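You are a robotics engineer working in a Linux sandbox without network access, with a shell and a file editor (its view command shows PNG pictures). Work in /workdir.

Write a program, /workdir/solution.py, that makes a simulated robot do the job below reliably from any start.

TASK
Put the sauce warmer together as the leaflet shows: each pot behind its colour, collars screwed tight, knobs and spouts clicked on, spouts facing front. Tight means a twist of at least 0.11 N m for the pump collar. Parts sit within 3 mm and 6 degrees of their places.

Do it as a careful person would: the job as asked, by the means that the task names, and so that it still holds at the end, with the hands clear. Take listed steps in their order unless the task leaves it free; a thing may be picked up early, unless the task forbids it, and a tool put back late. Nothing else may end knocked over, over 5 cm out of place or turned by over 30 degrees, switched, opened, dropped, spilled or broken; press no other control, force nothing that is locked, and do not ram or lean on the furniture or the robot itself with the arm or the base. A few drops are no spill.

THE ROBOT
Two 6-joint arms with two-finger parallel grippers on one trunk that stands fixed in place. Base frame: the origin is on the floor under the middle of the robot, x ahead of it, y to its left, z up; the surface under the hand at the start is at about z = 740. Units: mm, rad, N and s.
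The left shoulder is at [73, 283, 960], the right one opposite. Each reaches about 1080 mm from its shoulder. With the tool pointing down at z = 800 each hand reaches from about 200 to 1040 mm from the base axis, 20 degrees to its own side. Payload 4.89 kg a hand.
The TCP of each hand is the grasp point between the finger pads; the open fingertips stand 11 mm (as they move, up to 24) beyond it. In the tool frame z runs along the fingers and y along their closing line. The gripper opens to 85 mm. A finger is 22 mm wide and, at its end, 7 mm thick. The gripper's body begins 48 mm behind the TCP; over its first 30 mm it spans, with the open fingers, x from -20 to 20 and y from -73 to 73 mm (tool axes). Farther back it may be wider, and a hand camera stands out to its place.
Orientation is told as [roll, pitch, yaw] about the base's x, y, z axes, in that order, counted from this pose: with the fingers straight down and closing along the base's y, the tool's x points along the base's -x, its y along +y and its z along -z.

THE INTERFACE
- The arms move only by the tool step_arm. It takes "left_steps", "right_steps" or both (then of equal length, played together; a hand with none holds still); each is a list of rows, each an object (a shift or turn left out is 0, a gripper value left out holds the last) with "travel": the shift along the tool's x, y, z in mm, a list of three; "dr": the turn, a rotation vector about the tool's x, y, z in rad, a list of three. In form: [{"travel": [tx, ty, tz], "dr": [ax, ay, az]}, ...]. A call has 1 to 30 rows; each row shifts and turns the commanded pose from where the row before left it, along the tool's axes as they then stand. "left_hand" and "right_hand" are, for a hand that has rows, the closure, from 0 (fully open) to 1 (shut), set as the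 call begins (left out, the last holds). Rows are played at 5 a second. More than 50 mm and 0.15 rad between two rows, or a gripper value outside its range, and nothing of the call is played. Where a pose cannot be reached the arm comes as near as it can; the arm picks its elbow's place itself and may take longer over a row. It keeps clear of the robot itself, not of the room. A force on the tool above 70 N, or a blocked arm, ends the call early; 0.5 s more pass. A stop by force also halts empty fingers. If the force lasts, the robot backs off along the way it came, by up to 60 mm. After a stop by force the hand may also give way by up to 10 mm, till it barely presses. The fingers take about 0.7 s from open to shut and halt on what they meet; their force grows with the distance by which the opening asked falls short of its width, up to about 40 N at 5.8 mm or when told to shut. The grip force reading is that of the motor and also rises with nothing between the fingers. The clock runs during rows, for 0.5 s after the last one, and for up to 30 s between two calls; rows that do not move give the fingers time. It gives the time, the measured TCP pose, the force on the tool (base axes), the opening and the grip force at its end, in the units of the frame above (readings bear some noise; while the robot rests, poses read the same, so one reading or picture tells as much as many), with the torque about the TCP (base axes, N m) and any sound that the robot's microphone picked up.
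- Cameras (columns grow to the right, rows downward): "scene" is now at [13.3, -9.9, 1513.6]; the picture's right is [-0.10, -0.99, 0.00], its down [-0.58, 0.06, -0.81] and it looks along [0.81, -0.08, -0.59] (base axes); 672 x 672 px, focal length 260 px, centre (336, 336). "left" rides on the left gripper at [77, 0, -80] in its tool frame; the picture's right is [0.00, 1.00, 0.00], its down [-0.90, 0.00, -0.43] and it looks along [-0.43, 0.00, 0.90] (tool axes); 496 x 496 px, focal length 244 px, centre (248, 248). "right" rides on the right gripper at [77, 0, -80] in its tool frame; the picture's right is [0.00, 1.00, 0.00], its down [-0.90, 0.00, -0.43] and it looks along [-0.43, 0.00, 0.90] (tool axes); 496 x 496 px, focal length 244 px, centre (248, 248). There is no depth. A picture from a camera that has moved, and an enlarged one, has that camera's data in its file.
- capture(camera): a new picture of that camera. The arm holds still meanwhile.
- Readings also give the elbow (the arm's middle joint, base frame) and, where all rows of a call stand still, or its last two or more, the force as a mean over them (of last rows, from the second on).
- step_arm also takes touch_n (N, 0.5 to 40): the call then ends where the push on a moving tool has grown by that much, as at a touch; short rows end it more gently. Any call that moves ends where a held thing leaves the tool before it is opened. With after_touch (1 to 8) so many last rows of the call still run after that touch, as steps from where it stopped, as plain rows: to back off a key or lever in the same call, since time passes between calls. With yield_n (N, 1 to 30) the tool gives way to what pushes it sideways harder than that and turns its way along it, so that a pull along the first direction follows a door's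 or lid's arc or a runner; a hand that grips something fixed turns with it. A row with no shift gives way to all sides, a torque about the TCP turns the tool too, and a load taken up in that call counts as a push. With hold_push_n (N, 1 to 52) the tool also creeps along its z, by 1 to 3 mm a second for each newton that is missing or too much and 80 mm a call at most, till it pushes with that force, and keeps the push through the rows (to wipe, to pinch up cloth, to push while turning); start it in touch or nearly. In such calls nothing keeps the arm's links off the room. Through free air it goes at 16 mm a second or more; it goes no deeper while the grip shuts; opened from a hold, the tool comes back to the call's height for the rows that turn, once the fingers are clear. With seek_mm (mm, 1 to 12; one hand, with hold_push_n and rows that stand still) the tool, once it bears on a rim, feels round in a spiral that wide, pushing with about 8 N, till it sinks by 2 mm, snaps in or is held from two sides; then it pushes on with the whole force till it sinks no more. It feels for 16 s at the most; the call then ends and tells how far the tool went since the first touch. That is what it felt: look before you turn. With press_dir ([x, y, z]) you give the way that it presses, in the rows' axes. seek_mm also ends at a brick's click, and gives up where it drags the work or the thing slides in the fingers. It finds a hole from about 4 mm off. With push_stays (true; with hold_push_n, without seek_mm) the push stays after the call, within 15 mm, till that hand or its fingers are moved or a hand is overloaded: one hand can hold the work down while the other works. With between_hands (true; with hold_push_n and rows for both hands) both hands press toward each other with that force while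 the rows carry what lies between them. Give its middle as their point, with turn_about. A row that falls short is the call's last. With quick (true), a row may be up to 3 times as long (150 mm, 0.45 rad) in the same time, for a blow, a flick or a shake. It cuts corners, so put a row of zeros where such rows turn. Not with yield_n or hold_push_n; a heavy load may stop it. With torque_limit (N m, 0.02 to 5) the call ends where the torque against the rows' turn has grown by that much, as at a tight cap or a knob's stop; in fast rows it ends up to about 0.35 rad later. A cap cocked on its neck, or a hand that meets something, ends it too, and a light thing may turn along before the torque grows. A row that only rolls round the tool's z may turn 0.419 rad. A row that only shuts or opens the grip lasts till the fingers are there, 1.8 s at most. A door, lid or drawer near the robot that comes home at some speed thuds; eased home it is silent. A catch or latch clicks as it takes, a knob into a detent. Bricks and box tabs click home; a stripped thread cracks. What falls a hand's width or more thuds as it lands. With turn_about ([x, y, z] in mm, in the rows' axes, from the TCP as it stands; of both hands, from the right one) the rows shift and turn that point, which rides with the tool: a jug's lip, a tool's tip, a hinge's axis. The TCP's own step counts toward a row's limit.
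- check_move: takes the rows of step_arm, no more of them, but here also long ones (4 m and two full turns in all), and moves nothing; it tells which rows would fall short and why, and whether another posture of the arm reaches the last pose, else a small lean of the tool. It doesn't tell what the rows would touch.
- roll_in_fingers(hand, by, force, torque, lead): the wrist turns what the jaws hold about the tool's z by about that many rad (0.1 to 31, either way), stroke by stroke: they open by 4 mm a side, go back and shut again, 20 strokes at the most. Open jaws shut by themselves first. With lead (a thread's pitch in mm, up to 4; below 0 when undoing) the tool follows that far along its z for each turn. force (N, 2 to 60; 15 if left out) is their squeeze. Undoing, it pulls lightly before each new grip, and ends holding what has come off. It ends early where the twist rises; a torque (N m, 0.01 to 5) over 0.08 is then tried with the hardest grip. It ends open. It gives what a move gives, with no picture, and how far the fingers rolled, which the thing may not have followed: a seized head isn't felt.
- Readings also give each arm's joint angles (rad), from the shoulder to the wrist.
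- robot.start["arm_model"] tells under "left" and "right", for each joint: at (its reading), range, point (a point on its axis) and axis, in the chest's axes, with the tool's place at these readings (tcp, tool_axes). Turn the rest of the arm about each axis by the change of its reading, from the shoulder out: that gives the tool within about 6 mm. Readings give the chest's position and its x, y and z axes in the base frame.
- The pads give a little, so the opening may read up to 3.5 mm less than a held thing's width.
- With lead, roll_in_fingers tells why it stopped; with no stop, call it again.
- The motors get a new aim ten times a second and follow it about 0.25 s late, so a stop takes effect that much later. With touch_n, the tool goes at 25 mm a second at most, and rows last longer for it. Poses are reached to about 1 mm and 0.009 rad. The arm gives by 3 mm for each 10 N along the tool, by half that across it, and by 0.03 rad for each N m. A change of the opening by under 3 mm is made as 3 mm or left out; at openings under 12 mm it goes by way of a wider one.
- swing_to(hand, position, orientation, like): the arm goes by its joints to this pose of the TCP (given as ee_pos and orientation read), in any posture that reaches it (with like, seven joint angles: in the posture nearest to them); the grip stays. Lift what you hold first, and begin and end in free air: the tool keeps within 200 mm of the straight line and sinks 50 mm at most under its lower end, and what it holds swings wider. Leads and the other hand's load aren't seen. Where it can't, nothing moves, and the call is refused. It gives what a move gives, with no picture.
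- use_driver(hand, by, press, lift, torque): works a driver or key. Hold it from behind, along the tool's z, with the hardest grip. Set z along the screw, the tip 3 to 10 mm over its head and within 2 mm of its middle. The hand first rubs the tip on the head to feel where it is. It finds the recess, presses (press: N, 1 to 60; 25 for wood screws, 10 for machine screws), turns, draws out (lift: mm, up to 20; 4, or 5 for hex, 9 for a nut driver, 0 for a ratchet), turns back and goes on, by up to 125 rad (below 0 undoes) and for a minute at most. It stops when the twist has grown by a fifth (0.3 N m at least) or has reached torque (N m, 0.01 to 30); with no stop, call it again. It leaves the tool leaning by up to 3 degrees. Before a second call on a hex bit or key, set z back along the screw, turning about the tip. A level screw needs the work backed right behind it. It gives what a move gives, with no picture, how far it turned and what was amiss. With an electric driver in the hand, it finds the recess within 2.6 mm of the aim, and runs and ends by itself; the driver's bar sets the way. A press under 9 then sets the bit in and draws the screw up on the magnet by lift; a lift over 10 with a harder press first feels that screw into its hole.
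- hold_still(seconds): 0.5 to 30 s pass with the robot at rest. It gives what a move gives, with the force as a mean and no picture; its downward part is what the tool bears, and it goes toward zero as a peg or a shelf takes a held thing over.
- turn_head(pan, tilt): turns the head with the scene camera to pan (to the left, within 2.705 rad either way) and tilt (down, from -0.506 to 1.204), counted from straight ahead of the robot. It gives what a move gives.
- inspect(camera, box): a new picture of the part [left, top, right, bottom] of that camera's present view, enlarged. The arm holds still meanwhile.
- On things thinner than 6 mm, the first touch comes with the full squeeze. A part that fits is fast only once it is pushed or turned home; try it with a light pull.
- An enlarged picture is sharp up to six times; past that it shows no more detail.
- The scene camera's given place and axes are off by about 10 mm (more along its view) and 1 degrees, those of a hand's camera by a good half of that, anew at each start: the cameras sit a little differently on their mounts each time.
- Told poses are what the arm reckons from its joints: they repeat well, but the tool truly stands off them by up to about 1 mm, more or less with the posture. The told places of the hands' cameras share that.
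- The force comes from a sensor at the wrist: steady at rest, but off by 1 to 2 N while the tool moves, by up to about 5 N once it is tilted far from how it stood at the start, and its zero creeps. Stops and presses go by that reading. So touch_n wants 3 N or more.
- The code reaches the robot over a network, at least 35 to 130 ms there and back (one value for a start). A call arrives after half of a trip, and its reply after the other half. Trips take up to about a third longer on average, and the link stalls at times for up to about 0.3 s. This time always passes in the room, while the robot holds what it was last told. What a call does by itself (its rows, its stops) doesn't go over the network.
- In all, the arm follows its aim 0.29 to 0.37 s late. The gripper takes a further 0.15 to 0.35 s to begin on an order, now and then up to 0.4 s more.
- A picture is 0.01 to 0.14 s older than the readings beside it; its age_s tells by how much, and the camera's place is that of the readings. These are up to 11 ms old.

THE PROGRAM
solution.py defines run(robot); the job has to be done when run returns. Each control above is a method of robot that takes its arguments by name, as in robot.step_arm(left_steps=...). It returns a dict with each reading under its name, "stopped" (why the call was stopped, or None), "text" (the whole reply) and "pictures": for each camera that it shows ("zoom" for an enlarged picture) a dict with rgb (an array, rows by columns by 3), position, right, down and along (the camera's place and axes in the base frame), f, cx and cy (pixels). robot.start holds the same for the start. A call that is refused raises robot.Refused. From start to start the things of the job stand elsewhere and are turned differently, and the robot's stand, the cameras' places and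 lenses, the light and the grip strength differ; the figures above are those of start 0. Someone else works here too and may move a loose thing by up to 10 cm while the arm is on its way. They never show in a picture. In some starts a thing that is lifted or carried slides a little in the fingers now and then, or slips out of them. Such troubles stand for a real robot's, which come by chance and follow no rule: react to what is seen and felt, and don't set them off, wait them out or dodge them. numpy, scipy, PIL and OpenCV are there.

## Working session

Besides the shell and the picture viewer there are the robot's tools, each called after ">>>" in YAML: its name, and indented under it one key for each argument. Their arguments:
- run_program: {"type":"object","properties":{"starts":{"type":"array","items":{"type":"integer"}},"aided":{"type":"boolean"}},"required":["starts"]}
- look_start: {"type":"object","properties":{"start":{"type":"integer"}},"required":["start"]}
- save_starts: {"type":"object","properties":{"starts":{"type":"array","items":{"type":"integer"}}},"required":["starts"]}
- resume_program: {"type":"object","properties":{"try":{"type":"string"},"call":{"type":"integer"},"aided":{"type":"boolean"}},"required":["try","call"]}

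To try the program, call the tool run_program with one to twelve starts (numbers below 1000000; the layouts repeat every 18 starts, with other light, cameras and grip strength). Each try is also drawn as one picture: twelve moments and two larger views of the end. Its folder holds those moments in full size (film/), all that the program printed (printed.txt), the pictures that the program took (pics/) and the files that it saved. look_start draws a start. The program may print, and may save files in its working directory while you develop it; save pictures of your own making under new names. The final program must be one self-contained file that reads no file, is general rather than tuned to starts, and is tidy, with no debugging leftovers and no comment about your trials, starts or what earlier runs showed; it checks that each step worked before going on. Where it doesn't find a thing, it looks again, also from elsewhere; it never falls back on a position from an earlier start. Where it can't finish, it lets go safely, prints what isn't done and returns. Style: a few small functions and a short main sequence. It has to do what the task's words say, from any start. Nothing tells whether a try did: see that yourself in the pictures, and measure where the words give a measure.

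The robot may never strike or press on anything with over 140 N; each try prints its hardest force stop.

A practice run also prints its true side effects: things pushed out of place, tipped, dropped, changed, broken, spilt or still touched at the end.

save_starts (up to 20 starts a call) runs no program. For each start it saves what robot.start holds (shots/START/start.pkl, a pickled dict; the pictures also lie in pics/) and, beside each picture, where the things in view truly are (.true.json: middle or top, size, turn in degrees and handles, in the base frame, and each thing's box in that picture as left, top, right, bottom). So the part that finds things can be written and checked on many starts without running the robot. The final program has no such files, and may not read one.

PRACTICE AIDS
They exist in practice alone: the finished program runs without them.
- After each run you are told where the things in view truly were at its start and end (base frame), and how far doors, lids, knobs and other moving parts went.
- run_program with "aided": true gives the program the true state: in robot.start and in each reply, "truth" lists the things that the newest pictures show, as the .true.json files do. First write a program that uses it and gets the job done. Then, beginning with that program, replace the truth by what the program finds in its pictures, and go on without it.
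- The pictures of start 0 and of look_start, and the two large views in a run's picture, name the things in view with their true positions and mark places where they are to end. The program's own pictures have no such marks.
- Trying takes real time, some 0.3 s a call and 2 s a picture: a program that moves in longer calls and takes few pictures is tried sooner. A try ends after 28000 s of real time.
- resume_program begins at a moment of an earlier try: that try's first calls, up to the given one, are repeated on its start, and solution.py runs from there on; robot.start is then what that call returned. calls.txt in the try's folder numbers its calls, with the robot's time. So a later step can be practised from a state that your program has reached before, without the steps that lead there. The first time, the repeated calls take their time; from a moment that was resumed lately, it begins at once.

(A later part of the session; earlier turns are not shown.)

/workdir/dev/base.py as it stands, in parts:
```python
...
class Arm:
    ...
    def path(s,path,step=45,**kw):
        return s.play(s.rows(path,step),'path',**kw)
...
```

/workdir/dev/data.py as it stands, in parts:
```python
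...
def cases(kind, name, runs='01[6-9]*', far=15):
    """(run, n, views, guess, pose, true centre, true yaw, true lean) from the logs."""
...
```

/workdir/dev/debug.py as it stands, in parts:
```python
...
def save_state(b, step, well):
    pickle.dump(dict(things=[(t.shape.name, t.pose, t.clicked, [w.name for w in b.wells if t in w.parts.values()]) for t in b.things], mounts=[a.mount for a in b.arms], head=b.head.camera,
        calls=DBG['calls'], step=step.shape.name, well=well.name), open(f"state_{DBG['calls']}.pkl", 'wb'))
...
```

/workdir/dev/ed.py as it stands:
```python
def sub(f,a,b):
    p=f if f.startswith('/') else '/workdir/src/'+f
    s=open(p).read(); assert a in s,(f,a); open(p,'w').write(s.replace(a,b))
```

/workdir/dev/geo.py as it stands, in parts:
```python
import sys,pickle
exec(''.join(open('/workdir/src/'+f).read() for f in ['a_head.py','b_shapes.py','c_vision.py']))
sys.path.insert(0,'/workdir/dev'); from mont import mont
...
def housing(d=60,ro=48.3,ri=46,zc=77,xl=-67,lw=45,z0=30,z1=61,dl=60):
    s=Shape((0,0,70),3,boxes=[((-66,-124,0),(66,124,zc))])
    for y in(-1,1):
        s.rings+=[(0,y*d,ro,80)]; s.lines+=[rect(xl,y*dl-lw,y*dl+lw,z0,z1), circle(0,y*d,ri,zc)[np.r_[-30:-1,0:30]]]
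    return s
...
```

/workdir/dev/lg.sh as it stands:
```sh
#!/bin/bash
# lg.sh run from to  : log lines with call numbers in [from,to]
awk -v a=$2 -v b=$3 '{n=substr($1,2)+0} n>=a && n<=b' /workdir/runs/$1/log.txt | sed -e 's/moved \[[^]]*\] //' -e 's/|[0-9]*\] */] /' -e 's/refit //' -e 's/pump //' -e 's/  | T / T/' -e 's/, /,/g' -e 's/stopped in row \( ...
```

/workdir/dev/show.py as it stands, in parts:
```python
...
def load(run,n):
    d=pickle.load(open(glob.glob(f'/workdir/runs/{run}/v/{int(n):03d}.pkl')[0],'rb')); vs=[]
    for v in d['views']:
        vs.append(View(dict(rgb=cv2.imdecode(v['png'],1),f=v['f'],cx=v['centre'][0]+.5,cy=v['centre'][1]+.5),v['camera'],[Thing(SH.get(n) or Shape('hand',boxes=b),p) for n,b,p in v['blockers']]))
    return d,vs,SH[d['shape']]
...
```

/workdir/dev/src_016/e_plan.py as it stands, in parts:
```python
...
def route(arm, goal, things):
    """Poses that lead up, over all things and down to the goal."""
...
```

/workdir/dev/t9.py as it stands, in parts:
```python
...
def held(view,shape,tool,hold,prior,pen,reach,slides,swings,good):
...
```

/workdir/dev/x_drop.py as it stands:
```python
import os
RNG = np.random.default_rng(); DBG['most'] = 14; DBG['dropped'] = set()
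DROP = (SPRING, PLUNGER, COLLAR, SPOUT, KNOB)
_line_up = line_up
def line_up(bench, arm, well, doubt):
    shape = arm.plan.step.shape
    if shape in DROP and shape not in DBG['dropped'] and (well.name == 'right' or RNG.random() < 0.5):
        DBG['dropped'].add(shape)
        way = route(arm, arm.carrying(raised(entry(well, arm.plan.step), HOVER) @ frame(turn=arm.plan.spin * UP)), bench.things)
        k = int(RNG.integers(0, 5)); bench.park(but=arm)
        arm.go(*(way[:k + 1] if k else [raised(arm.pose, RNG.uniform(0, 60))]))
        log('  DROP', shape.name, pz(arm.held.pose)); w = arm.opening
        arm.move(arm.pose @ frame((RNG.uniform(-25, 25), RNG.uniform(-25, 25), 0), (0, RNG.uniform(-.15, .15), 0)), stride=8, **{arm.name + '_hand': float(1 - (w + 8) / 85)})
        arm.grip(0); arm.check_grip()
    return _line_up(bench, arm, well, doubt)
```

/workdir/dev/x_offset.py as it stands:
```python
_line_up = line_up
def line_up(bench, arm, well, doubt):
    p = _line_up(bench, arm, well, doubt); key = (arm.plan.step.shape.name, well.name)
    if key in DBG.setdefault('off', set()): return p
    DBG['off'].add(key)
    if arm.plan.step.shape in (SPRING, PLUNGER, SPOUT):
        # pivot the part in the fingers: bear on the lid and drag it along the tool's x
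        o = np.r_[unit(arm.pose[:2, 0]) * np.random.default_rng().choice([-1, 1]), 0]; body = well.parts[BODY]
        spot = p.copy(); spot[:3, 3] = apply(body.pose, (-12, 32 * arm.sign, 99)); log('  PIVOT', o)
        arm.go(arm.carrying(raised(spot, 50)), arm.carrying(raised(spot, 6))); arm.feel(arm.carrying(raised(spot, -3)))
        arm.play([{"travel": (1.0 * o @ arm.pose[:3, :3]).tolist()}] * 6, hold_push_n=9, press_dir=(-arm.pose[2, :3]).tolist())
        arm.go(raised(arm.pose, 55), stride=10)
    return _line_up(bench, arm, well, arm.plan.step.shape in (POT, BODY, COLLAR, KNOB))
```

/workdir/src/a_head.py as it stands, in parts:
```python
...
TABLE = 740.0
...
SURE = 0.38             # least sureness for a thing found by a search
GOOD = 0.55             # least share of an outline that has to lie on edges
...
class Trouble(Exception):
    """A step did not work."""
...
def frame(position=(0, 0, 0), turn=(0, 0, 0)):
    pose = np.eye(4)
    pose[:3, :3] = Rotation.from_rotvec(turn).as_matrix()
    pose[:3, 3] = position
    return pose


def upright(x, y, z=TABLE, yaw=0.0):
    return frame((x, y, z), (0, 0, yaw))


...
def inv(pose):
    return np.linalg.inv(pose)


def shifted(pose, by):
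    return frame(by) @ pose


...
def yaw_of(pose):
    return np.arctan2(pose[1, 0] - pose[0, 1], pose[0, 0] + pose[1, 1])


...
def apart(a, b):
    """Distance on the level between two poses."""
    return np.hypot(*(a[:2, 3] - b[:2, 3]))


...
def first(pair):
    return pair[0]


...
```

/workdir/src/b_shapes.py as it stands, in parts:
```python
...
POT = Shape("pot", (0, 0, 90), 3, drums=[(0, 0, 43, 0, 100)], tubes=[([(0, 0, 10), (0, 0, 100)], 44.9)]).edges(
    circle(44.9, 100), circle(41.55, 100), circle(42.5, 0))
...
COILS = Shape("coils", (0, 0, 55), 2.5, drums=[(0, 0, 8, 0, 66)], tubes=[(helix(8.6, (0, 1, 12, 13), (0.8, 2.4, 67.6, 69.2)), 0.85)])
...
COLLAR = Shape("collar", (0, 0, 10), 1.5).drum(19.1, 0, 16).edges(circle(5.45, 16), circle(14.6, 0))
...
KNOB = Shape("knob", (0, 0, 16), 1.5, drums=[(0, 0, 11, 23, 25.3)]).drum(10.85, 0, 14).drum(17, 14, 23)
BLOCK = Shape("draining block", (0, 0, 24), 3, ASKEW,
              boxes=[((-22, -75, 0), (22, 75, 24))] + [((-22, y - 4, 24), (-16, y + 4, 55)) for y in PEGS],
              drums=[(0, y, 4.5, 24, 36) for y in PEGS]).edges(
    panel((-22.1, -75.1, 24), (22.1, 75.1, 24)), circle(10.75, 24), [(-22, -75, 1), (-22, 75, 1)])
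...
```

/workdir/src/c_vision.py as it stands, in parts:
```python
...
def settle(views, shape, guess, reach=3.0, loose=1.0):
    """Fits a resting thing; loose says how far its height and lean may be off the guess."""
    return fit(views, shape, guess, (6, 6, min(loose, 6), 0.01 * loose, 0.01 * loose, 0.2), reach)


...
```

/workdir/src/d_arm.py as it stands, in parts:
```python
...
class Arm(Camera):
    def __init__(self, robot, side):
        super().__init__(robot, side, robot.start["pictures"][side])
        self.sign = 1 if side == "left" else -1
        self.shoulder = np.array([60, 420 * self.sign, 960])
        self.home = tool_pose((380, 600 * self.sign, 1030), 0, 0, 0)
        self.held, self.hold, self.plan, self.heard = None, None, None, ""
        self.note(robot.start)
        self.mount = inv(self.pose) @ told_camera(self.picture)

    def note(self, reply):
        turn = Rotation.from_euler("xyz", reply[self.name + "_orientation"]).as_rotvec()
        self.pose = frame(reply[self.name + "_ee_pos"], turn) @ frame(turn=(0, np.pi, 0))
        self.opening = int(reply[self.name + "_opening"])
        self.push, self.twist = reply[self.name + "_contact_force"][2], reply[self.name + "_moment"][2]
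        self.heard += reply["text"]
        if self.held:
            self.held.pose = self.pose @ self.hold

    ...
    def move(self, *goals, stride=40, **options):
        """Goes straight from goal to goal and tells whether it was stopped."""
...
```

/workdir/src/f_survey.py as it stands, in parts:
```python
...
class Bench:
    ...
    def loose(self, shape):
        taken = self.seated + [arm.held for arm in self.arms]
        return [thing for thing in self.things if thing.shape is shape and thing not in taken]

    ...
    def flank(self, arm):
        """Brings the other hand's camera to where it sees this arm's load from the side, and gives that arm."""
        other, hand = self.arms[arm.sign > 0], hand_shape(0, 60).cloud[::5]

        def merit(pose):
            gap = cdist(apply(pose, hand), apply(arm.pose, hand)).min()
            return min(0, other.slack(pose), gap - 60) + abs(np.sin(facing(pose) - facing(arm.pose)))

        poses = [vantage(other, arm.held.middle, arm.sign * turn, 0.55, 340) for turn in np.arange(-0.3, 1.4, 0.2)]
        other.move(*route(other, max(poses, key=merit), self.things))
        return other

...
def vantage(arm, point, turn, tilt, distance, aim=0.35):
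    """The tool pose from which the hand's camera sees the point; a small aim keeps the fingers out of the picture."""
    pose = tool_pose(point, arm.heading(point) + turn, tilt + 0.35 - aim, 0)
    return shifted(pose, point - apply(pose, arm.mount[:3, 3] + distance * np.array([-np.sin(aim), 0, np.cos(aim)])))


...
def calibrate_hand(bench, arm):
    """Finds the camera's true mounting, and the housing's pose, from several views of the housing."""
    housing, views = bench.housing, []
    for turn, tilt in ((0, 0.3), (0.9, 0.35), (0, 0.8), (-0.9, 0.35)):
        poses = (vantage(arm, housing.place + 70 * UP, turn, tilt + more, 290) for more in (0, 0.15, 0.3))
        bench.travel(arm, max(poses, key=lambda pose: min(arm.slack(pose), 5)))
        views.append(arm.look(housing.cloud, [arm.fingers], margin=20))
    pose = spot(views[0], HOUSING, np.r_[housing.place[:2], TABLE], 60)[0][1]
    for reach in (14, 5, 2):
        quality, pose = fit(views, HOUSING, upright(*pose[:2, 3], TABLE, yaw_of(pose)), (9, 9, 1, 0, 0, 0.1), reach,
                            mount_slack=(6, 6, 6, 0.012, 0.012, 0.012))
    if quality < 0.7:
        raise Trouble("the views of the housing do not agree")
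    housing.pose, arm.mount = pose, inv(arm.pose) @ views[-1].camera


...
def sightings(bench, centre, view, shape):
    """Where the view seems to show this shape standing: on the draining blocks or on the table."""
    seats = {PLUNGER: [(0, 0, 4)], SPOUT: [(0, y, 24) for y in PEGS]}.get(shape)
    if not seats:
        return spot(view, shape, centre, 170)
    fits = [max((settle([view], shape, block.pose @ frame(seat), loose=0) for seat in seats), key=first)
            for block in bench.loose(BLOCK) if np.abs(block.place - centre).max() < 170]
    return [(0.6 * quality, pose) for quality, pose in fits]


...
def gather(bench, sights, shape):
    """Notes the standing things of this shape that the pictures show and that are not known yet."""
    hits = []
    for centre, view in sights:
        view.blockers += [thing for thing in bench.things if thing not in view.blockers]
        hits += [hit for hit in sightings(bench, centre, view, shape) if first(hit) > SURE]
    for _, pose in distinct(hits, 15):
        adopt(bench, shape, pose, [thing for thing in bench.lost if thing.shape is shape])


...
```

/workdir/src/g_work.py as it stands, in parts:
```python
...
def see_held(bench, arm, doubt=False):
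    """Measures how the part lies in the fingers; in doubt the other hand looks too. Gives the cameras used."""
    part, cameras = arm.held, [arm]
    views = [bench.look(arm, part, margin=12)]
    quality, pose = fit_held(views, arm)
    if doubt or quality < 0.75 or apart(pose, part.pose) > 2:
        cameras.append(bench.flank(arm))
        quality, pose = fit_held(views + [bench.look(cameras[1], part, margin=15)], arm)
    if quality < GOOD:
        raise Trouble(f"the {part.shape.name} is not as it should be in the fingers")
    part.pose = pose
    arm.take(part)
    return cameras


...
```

```bash
cd /workdir; grep -h 'gather \(spout\|drain\|plunger\)' runs/018_start7/log.txt | head -12; grep -h 'gather' runs/01[678]_*/log.txt | grep -v '\[\]' | awk '$1 ~ /^\[32/' | sed 's/([^)]*)/X/g; s/\[32|[0-9]*\] gather //' | sort | awk '{k=$1; a[k]=a[k] " | " substr($0,index($0,"["))} END{for(k in a) print k, a[k]}' | sed 's/, / /g; s/0\././g'
```

```text
[32|56] gather draining block (778.9,309.8,740.0 y7.8 l0.0) (775.6,-235.7,740.0 y11.5 l0.0) [0.78, 0.73, 0.49, 0.44]
[32|56] gather plunger (779.0,309.9,744.0 y7.9 l0.0) [0.55, 0.3]
[32|56] gather spout (771.9,361.3,764.0 y7.6 l0.0) [0.55, 0.37]
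[34|78] gather plunger []
[34|78] gather spout []
[37|89] gather plunger [0.0]
[37|89] gather spout [0.0]
[40|100] gather plunger [0.0]
[40|100] gather spout (787.6,259.3,764.0 y7.9 l0.0) [0.41]
[42|103] gather plunger []
[44|106] gather plunger [0.54]
[46|110] gather plunger (772.6,-237.0,744.0 y11.5 l0.0) [0.53]
draining  | [.71 .63 .55 .44] | [.71 .63 .59 .47] | [.72 .72 .51 .49] | [.74 .7 .41 .4] | [.75 .65 .44 .43] | [.76 .65 .44 .43] | [.76 .69 .68 .49] | [.77 .71 .47 .39] | [.78 .73 .49 .44] | [.79 .78 .61 .51] | [.8 .79 .51 .49] | [.81 .75 .5 .5]
pump  | [.52 .49 .14 .12] | [.53 .5 .18 .14] | [.56 .55 .15 .14] | [.58 .51 .16 .14] | [.58 .52 .15 .14] | [.59 .52 .13 .13] | [.59 .56 .13 .13] | [.6 .51 .14 .14] | [.61 .53 .15 .15] | [.63 .52 .14 .13] | [.64 .55 .15 .13] | [.65 .61 .14 .14]
pot  | [.85 .8 .36 .29] | [.85 .82 .34 .29] | [.86 .77 .33 .32] | [.86 .82 .33 .33] | [.86 .83 .35 .35] | [.87 .76 .33 .28] | [.87 .79 .32 .3] | [.87 .8 .3 .28] | [.87 .82 .33 .3] | [.87 .87 .34 .31] | [.88 .83 .31 .3] | [.91 .83 .34 .34]
spout  | [.54 .46] | [.54 .51] | [.56 .54 .24] | [.56 .54] | [.56 .56] | [.57 .55] | [.57 .56] | [.57 .56] | [.58 .53 .25] | [.59 .48] | [.59 .49] | [.55 .37]
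plunger  | [.55 .53] | [.56 .54] | [.57 .56] | [.58 .56] | [.58 .56] | [.58 .56] | [.58 .57] | [.58 .58] | [.59 .56] | [.59 .57] | [.59 .57] | [.55 .3]
knob  | [.8 .78 .55 .43] | [.81 .75 .45 .34] | [.82 .76 .44 .35] | [.83 .78 .58 .28] | [.84 .74 .52 .34] | [.84 .76 .44 .36] | [.84 .78 .43 .37] | [.84 .79 .48 .39] | [.85 .77 .4 .39] | [.85 .78 .52 .34] | [.86 .78 .54 .35] | [.86 .81 .54 .45]
spring  | [.59 .38 .34 .25] | [.64 .55 .29 .28] | [.64 .57 .35 .3] | [.66 .65 .3 .29] | [.69 .67 .28 .26] | [.71 .47 .31 .27] | [.71 .47 .33 .18] | [.74 .72 .31 .31] | [.55 .27 .23 .22] | [.62 .36 .35 .3] | [.33 .29 .25 .25] | [.33 .31 .24 .23]
collar  | [.88 .87 .27 .25] | [.89 .86 .32 .28] | [.89 .87 .31 .3] | [.89 .87 .35 .34] | [.89 .88 .35 .34] | [.89 .88 .36 .31] | [.9 .88 .32 .29] | [.91 .88 .36 .29] | [.91 .88 .38 .33] | [.91 .88 .38 .38] | [.91 .89 .34 .29] | [.92 .91 .36 .35]
```

```bash
cd /workdir; cat > dev/e1.py <<'EOF'
import sys; sys.path.insert(0,'dev')
from ed import sub
A,B,C,D,E,F,G='a_head.py','b_shapes.py','c_vision.py','d_arm.py','e_plan.py','f_survey.py','g_work.py'
sub(D,'''        self.note(robot.start)
''','''        self.bias = np.zeros(3)    # where the tool truly is, from where the arm reckons it
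        self.note(robot.start)
''')
sub(D,'frame(reply[self.name + "_ee_pos"], turn)','frame(reply[self.name + "_ee_pos"] + self.bias, turn)')
sub(F,'''    housing.pose, arm.mount = pose, inv(arm.pose) @ views[-1].camera
''','''    if arm is bench.arms[0]:
        housing.pose = upright(*pose[:2, 3], TABLE, yaw_of(pose))
    arm.mount, error = inv(arm.pose) @ views[-1].camera, housing.place - pose[:3, 3]
    arm.pose, arm.bias = shifted(arm.pose, error), arm.bias + error
''')
sub(F,'''"""Finds the camera's true mounting, and the housing's pose, from several views of the housing."""''','''"""Finds the camera's true mounting from several views of the housing, and makes both arms agree on its pose."""''')
sub(F,'''        poses = [vantage(other, arm.held.middle, arm.sign * turn, 0.55, 340) for turn in np.arange(-0.3, 1.4, 0.2)]
        other.move(*route(other, max(poses, key=merit), self.things))
''','''        poses = [vantage(other, arm.held.middle, arm.sign * turn, tilt, 340)
                 for tilt, turn in product((0.55, 0.8), np.arange(-0.3, 1.4, 0.2))]
        for pose in sorted(poses, key=merit, reverse=True)[:6]:
            with suppress(Trouble):
                other.move(*route(other, pose, self.things))
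                break
''')
sub(F,'''    fits = [max((settle([view], shape, block.pose @ frame(seat), loose=0) for seat in seats), key=first)
            for block in bench.loose(BLOCK) if np.abs(block.place - centre).max() < 170]
''','''    blocks = [block for block in bench.loose(BLOCK) if np.abs(block.place - centre).max() < 170
              and all(apart(block.pose, part.pose) > 60 for part in bench.loose(shape))]
    fits = [max((settle([view], shape, block.pose @ frame(seat), reach, loose=0) for seat in seats for reach in (3, 7)), key=first)
            for block in blocks]
''')
sub(F,'if first(hit) > SURE]','if first(hit) > {POT: 0.5, COLLAR: 0.5, BLOCK: 0.5, KNOB: 0.6}.get(shape, SURE)]')
sub(G,'''    if quality < GOOD:
        raise Trouble(f"the {part.shape.name} is not as it should be in the fingers")''','''    if quality < 0.8 * GOOD:
        raise Trouble(f"the {part.shape.name} is not as it should be in the fingers")''')
sub('/workdir/dev/debug.py','mounts=[a.mount for a in b.arms],','mounts=[a.mount for a in b.arms], biases=[a.bias for a in b.arms], places=b.places,')
EOF
python3 dev/e1.py; dev/build.sh dev/x_drop.py
```

```text
1512 solution.py
```

>>> run_program:
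  starts: [12,13,14,15]
  aided: true

```text
start 12: the program ran to its end; ended at 6149 s after 1820 calls; force stops 0; side effects: none; picture: runs/019_start12/film.png
truly, at the start (base frame, mm): sauce warmer housing middle [873.0, 32.0, 780.0], turned -77.0 degrees; brown sauce pot middle [923.0, -219.0, 790.0], turned -110.0 degrees; pump body middle [901.0, 483.0, 801.0], turned -5.0 degrees; pump spring middle [822.0, 443.0, 775.0], turned 161.0 degrees; plunger middle [809.0, 285.0, 786.0], turned -95.0 degrees; orange sauce pot middle [914.0, 292.0, 790.0], turned -120.0 degrees; pump body middle [790.0, -364.0, 801.0], turned 117.0 degrees; pump spring middle [669.0, 15.0, 775.0], turned 74.0 degrees; plunger middle [798.0, -208.0, 786.0], turned -84.0 degrees; pump collar middle [690.0, 83.0, 748.0], turned -73.0 degrees; spout middle [787.0, 338.0, 785.0], turned -95.0 degrees; pump knob middle [727.0, 215.0, 753.0], turned -67.0 degrees; pump collar middle [742.0, 21.0, 748.0], turned -91.0 degrees; spout middle [778.0, -262.0, 785.0], turned -84.0 degrees; pump knob middle [725.0, -112.0, 753.0], turned -145.0 degrees; draining block middle [798.0, -208.0, 768.0], turned -84.0 degrees
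truly, at the end (base frame, mm): sauce warmer housing middle [873.0, 32.0, 780.0], turned -77.0 degrees; brown sauce pot middle [861.0, 91.0, 802.0], turned -96.0 degrees; pump body middle [862.0, 91.0, 819.0], turned -78.0 degrees; pump spring middle [799.0, 412.0, 750.0], turned 142.0 degrees; plunger middle [809.0, 285.0, 786.0], turned -95.0 degrees; orange sauce pot middle [887.0, -26.0, 802.0], turned -138.0 degrees; pump body middle [887.0, -26.0, 819.0], turned -79.0 degrees; pump spring middle [861.0, 91.0, 797.0], turned 94.0 degrees; plunger middle [798.0, -208.0, 786.0], turned -84.0 degrees; pump collar middle [690.0, 83.0, 748.0], turned -73.0 degrees; spout middle [787.0, 338.0, 785.0], turned -95.0 degrees; pump knob middle [727.0, 215.0, 753.0], turned -67.0 degrees; pump collar middle [742.0, 21.0, 748.0], turned -91.0 degrees; spout middle [778.0, -262.0, 785.0], turned -84.0 degrees; pump knob middle [725.0, -112.0, 753.0], turned -145.0 degrees
the fingers do not hold the spring.
a spring is nowhere to be seen.
a spring is nowhere to be seen.
a spring is nowhere to be seen.
a spring is nowhere to be seen.
a spring is nowhere to be seen.
a spring is nowhere to be seen.
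a spring is nowhere to be seen.
Not done: it has been tried often enough.

start 13: the program ran to its end; ended at 2154 s after 749 calls; force stops 0; side effects: none; picture: runs/019_start13/film.png
truly, at the start (base frame, mm): sauce warmer housing middle [853.0, -24.0, 780.0], turned -73.0 degrees; brown sauce pot middle [880.0, -243.0, 790.0], turned -98.0 degrees; pump body middle [963.0, 364.0, 801.0], turned 14.0 degrees; pump spring middle [817.0, 366.0, 775.0], turned 132.0 degrees; plunger middle [714.0, 262.0, 786.0], turned -77.0 degrees; orange sauce pot middle [863.0, 208.0, 790.0], turned 10.0 degrees; pump body middle [893.0, -404.0, 801.0], turned 124.0 degrees; pump spring middle [626.0, -182.0, 775.0], turned -164.0 degrees; plunger middle [766.0, -307.0, 786.0], turned -96.0 degrees; pump collar middle [642.0, 0.0, 748.0], turned -104.0 degrees; spout middle [677.0, 306.0, 785.0], turned -77.0 degrees; pump knob middle [639.0, 139.0, 753.0], turned -72.0 degrees; pump collar middle [667.0, -61.0, 748.0], turned 172.0 degrees; spout middle [735.0, -355.0, 785.0], turned -96.0 degrees; pump knob middle [678.0, -198.0, 753.0], turned -56.0 degrees; draining block middle [714.0, 262.0, 768.0], turned -77.0 degrees
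truly, at the end (base frame, mm): sauce warmer housing middle [853.0, -24.0, 780.0], turned -73.0 degrees; brown sauce pot middle [835.0, 34.0, 802.0], turned -83.0 degrees; pump body middle [834.0, 35.0, 819.0], turned -72.0 degrees; pump spring middle [835.0, 34.0, 797.0], turned 116.0 degrees; plunger middle [714.0, 262.0, 786.0], turned -77.0 degrees; orange sauce pot middle [871.0, -81.0, 802.0], turned -17.0 degrees; pump body middle [871.0, -81.0, 819.0], turned -73.0 degrees; pump spring middle [621.0, -162.0, 750.0], turned -105.0 degrees; plunger middle [766.0, -307.0, 786.0], turned -96.0 degrees; pump collar middle [642.0, 0.0, 748.0], turned -104.0 degrees; spout middle [677.0, 306.0, 785.0], turned -77.0 degrees; pump knob middle [639.0, 139.0, 753.0], turned -72.0 degrees; pump collar middle [667.0, -61.0, 748.0], turned 172.0 degrees; spout middle [735.0, -355.0, 785.0], turned -96.0 degrees; pump knob middle [678.0, -198.0, 753.0], turned -56.0 degrees
the fingers do not hold the spring.
there is no clear way for the arm.
there is no clear way for the arm.
there is no clear way for the arm.
there is no clear way for the arm.
the spring is not where it was.
there is no clear way for the arm.
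there is no clear way for the arm.
Not done: it has been tried often enough.

start 14: the program ran to its end; ended at 4049 s after 1555 calls; force stops 0; side effects: none; picture: runs/019_start14/film.png
truly, at the start (base frame, mm): sauce warmer housing middle [847.0, -24.0, 780.0], turned -90.0 degrees; brown sauce pot middle [887.0, -246.0, 790.0], turned -94.0 degrees; pump body middle [698.0, 430.0, 801.0], turned -119.0 degrees; pump spring middle [837.0, 351.0, 775.0], turned 122.0 degrees; plunger middle [768.0, 232.0, 786.0], turned -79.0 degrees; orange sauce pot middle [903.0, 225.0, 790.0], turned -71.0 degrees; pump body middle [882.0, -377.0, 801.0], turned 25.0 degrees; pump spring middle [738.0, -163.0, 775.0], turned -58.0 degrees; plunger middle [751.0, -313.0, 786.0], turned -99.0 degrees; pump collar middle [708.0, 20.0, 748.0], turned -74.0 degrees; spout middle [733.0, 278.0, 785.0], turned -79.0 degrees; pump knob middle [630.0, 137.0, 753.0], turned -36.0 degrees; pump collar middle [796.0, -187.0, 748.0], turned -89.0 degrees; spout middle [717.0, -360.0, 785.0], turned -99.0 degrees; pump knob middle [632.0, -133.0, 753.0], turned -67.0 degrees; draining block middle [768.0, 232.0, 768.0], turned -79.0 degrees
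truly, at the end (base frame, mm): sauce warmer housing middle [847.0, -24.0, 780.0], turned -90.0 degrees; brown sauce pot middle [848.0, 35.0, 802.0], turned -82.0 degrees; pump body middle [848.0, 34.0, 819.0], turned -88.0 degrees; pump spring middle [850.0, -84.0, 797.0], turned 144.0 degrees; plunger middle [849.0, 34.0, 874.0], turned 42.0 degrees; orange sauce pot middle [849.0, -84.0, 802.0], turned -85.0 degrees; pump body middle [850.0, -84.0, 819.0], turned -89.0 degrees; plunger middle [850.0, -84.0, 874.0], turned -89.0 degrees; pump collar middle [848.0, 34.0, 876.0], turned -73.0 degrees; spout middle [733.0, 278.0, 785.0], turned -79.0 degrees; pump knob middle [630.0, 137.0, 753.0], turned -36.0 degrees; pump collar middle [891.0, -243.0, 748.0], turned 101.0 degrees; spout middle [717.0, -360.0, 785.0], turned -99.0 degrees; pump knob middle [632.0, -133.0, 753.0], turned -67.0 degrees
the fingers do not hold the spring.
a spring is nowhere to be seen.
a spring is nowhere to be seen.
the fingers do not hold the plunger.
the fingers do not hold the collar.
the collar does not go in.
the collar does not go in.
the collar does not go in.
the collar does not go in.
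the collar does not go in.
the collar does not go in.
the collar does not go in.
Not done: it has been tried often enough.

start 15: the program ran to its end; ended at 163 s after 205 calls; force stops 0; side effects: none; picture: runs/019_start15/film.png
truly, at the start (base frame, mm): sauce warmer housing middle [894.0, 176.0, 780.0], turned -103.0 degrees; brown sauce pot middle [952.0, -42.0, 790.0], turned -97.0 degrees; pump body middle [958.0, 596.0, 801.0], turned 149.0 degrees; pump spring middle [674.0, 66.0, 775.0], turned -125.0 degrees; plunger middle [829.0, 421.0, 786.0], turned -97.0 degrees; orange sauce pot middle [935.0, 408.0, 790.0], turned -82.0 degrees; pump body middle [883.0, -247.0, 801.0], turned -41.0 degrees; pump spring middle [774.0, -188.0, 775.0], turned -130.0 degrees; plunger middle [842.0, -68.0, 786.0], turned -94.0 degrees; pump collar middle [745.0, 266.0, 748.0], turned 58.0 degrees; spout middle [810.0, 476.0, 785.0], turned -97.0 degrees; pump knob middle [663.0, 374.0, 753.0], turned -98.0 degrees; pump collar middle [701.0, 192.0, 748.0], turned 171.0 degrees; spout middle [813.0, -117.0, 785.0], turned -94.0 degrees; pump knob middle [767.0, 2.0, 753.0], turned -11.0 degrees; draining block middle [829.0, 421.0, 768.0], turned -97.0 degrees
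truly, at the end (base frame, mm): sauce warmer housing middle [894.0, 176.0, 780.0], turned -103.0 degrees; brown sauce pot middle [975.0, -121.0, 790.0], turned -100.0 degrees; pump body middle [958.0, 596.0, 801.0], turned 149.0 degrees; pump spring middle [674.0, 66.0, 775.0], turned -125.0 degrees; plunger middle [829.0, 421.0, 786.0], turned -97.0 degrees; orange sauce pot middle [935.0, 408.0, 790.0], turned -82.0 degrees; pump body middle [883.0, -247.0, 801.0], turned -41.0 degrees; pump spring middle [774.0, -188.0, 775.0], turned -130.0 degrees; plunger middle [842.0, -68.0, 786.0], turned -94.0 degrees; pump collar middle [745.0, 266.0, 748.0], turned 58.0 degrees; spout middle [810.0, 476.0, 785.0], turned -97.0 degrees; pump knob middle [663.0, 374.0, 753.0], turned -98.0 degrees; pump collar middle [701.0, 192.0, 748.0], turned 171.0 degrees; spout middle [813.0, -117.0, 785.0], turned -94.0 degrees; pump knob middle [767.0, 2.0, 753.0], turned -11.0 degrees
the pot is not where it was.
no hand can take the pot.
no hand can take the pot.
no hand can take the pot.
no hand can take the pot.
no hand can take the pot.
no hand can take the pot.
no hand can take the pot.
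Not done: it has been tried often enough.
```

```bash
cd /workdir; dev/lg.sh 019_start15 36 72 170 | grep -v 'TRUTH\| \. [lr] ' | grep -i 'pot\|TROUB\|hunt'; python3 - <<'EOF'
import pickle,glob
st=pickle.load(open(glob.glob('/workdir/runs/019_start15/state_*.pkl')[0],'rb'))
for t in st['things']:
    if t[0] in('leaflet','housing'): print(t[0],t[1][:3,3],t[1][:2,0])
EOF
ls runs/019_start15/film
```

```text
[39] pot 12 (951.6,-43.1,739.7 y-0.1 l0.1) q0.99 Td(-0.5,-1.1,-0.3) y-7 l0
[41] pot 13 (964.4,-34.0,740.0 y-0.2 l0.1) q0.26 Td(-10.7,87.0,-0.0) y-10 l0
[41] !!! TROUBLE the pot is not where it was
[49] pot 17 (935.3,406.2,739.9 y0.0 l0.0) q0.93 Td(0.3,-1.7,-0.1) y8 l0
[63] > hunt 
[63] spot_fallen pot 30 4s 0.85(975.5,-121.8,739.3 y-78.9 l0.5) 0.52(812.1,67.7,854.1 y-12.1 l66.4) 0.46(1041.7,108.7,787.9 y-79.1 l93.4) Td(0.1,-0.8,-0.7) y-10 l0
[67] see_around pot 31 (974.7,-121.7,739.7 y-78.8 l0.2) q0.98 Td(-0.4,-0.7,-0.3) y-10 l0
[67] > install pot left
[72] !!! TROUBLE no hand can take the pot
housing [893.65874994 175.02375855 740.        ] [ 0.9756935  -0.21913965]
leaflet [1055.54715315  211.0948888   740.        ] [0.99999147 0.00413085]
00_0s.png
01_9s.png
02_23s.png
03_46s.png
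04_74s.png
05_88s.png
06_95s.png
07_112s.png
08_124s.png
09_143s.png
10_156s.png
11_163s.png
```

```bash
cd /workdir; python3 - <<'EOF'
import cv2,numpy as np
a=[cv2.imread(f) for f in ('runs/019_start15/film/11_163s.png','start0/pics/000_scene.png')]
print([x.shape for x in a]); h=672
cv2.imwrite('dev/m.png',np.hstack([cv2.resize(x,(int(x.shape[1]*h/x.shape[0]),h)) for x in a]))
EOF
ls shots | head -30 | tr '\n' ' '
```

```text
[(400, 640, 3), (672, 672, 3)]
0 1 10 11 12 13 14 15 16 17 2 3 4 5 6 7 8 9 
```

View /workdir/dev/m.png

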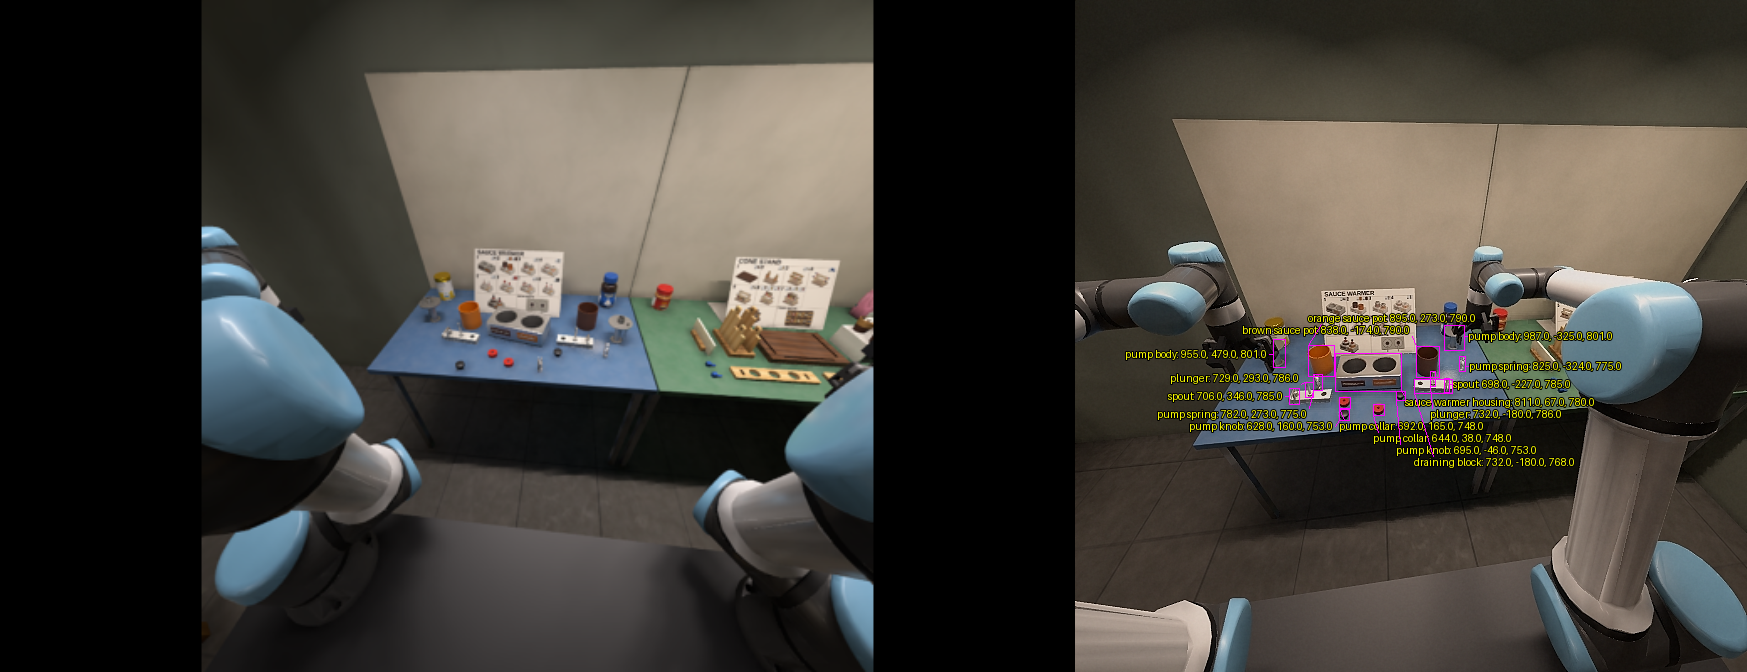

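```bash
cd /workdir; ls; wc -l src/*.py
```

```text
dev
pics
runs
shots
solution.py
src
start0
   89 src/a_head.py
  137 src/b_shapes.py
  256 src/c_vision.py
  132 src/d_arm.py
  182 src/e_plan.py
  258 src/f_survey.py
  332 src/g_work.py
 1386 total
```

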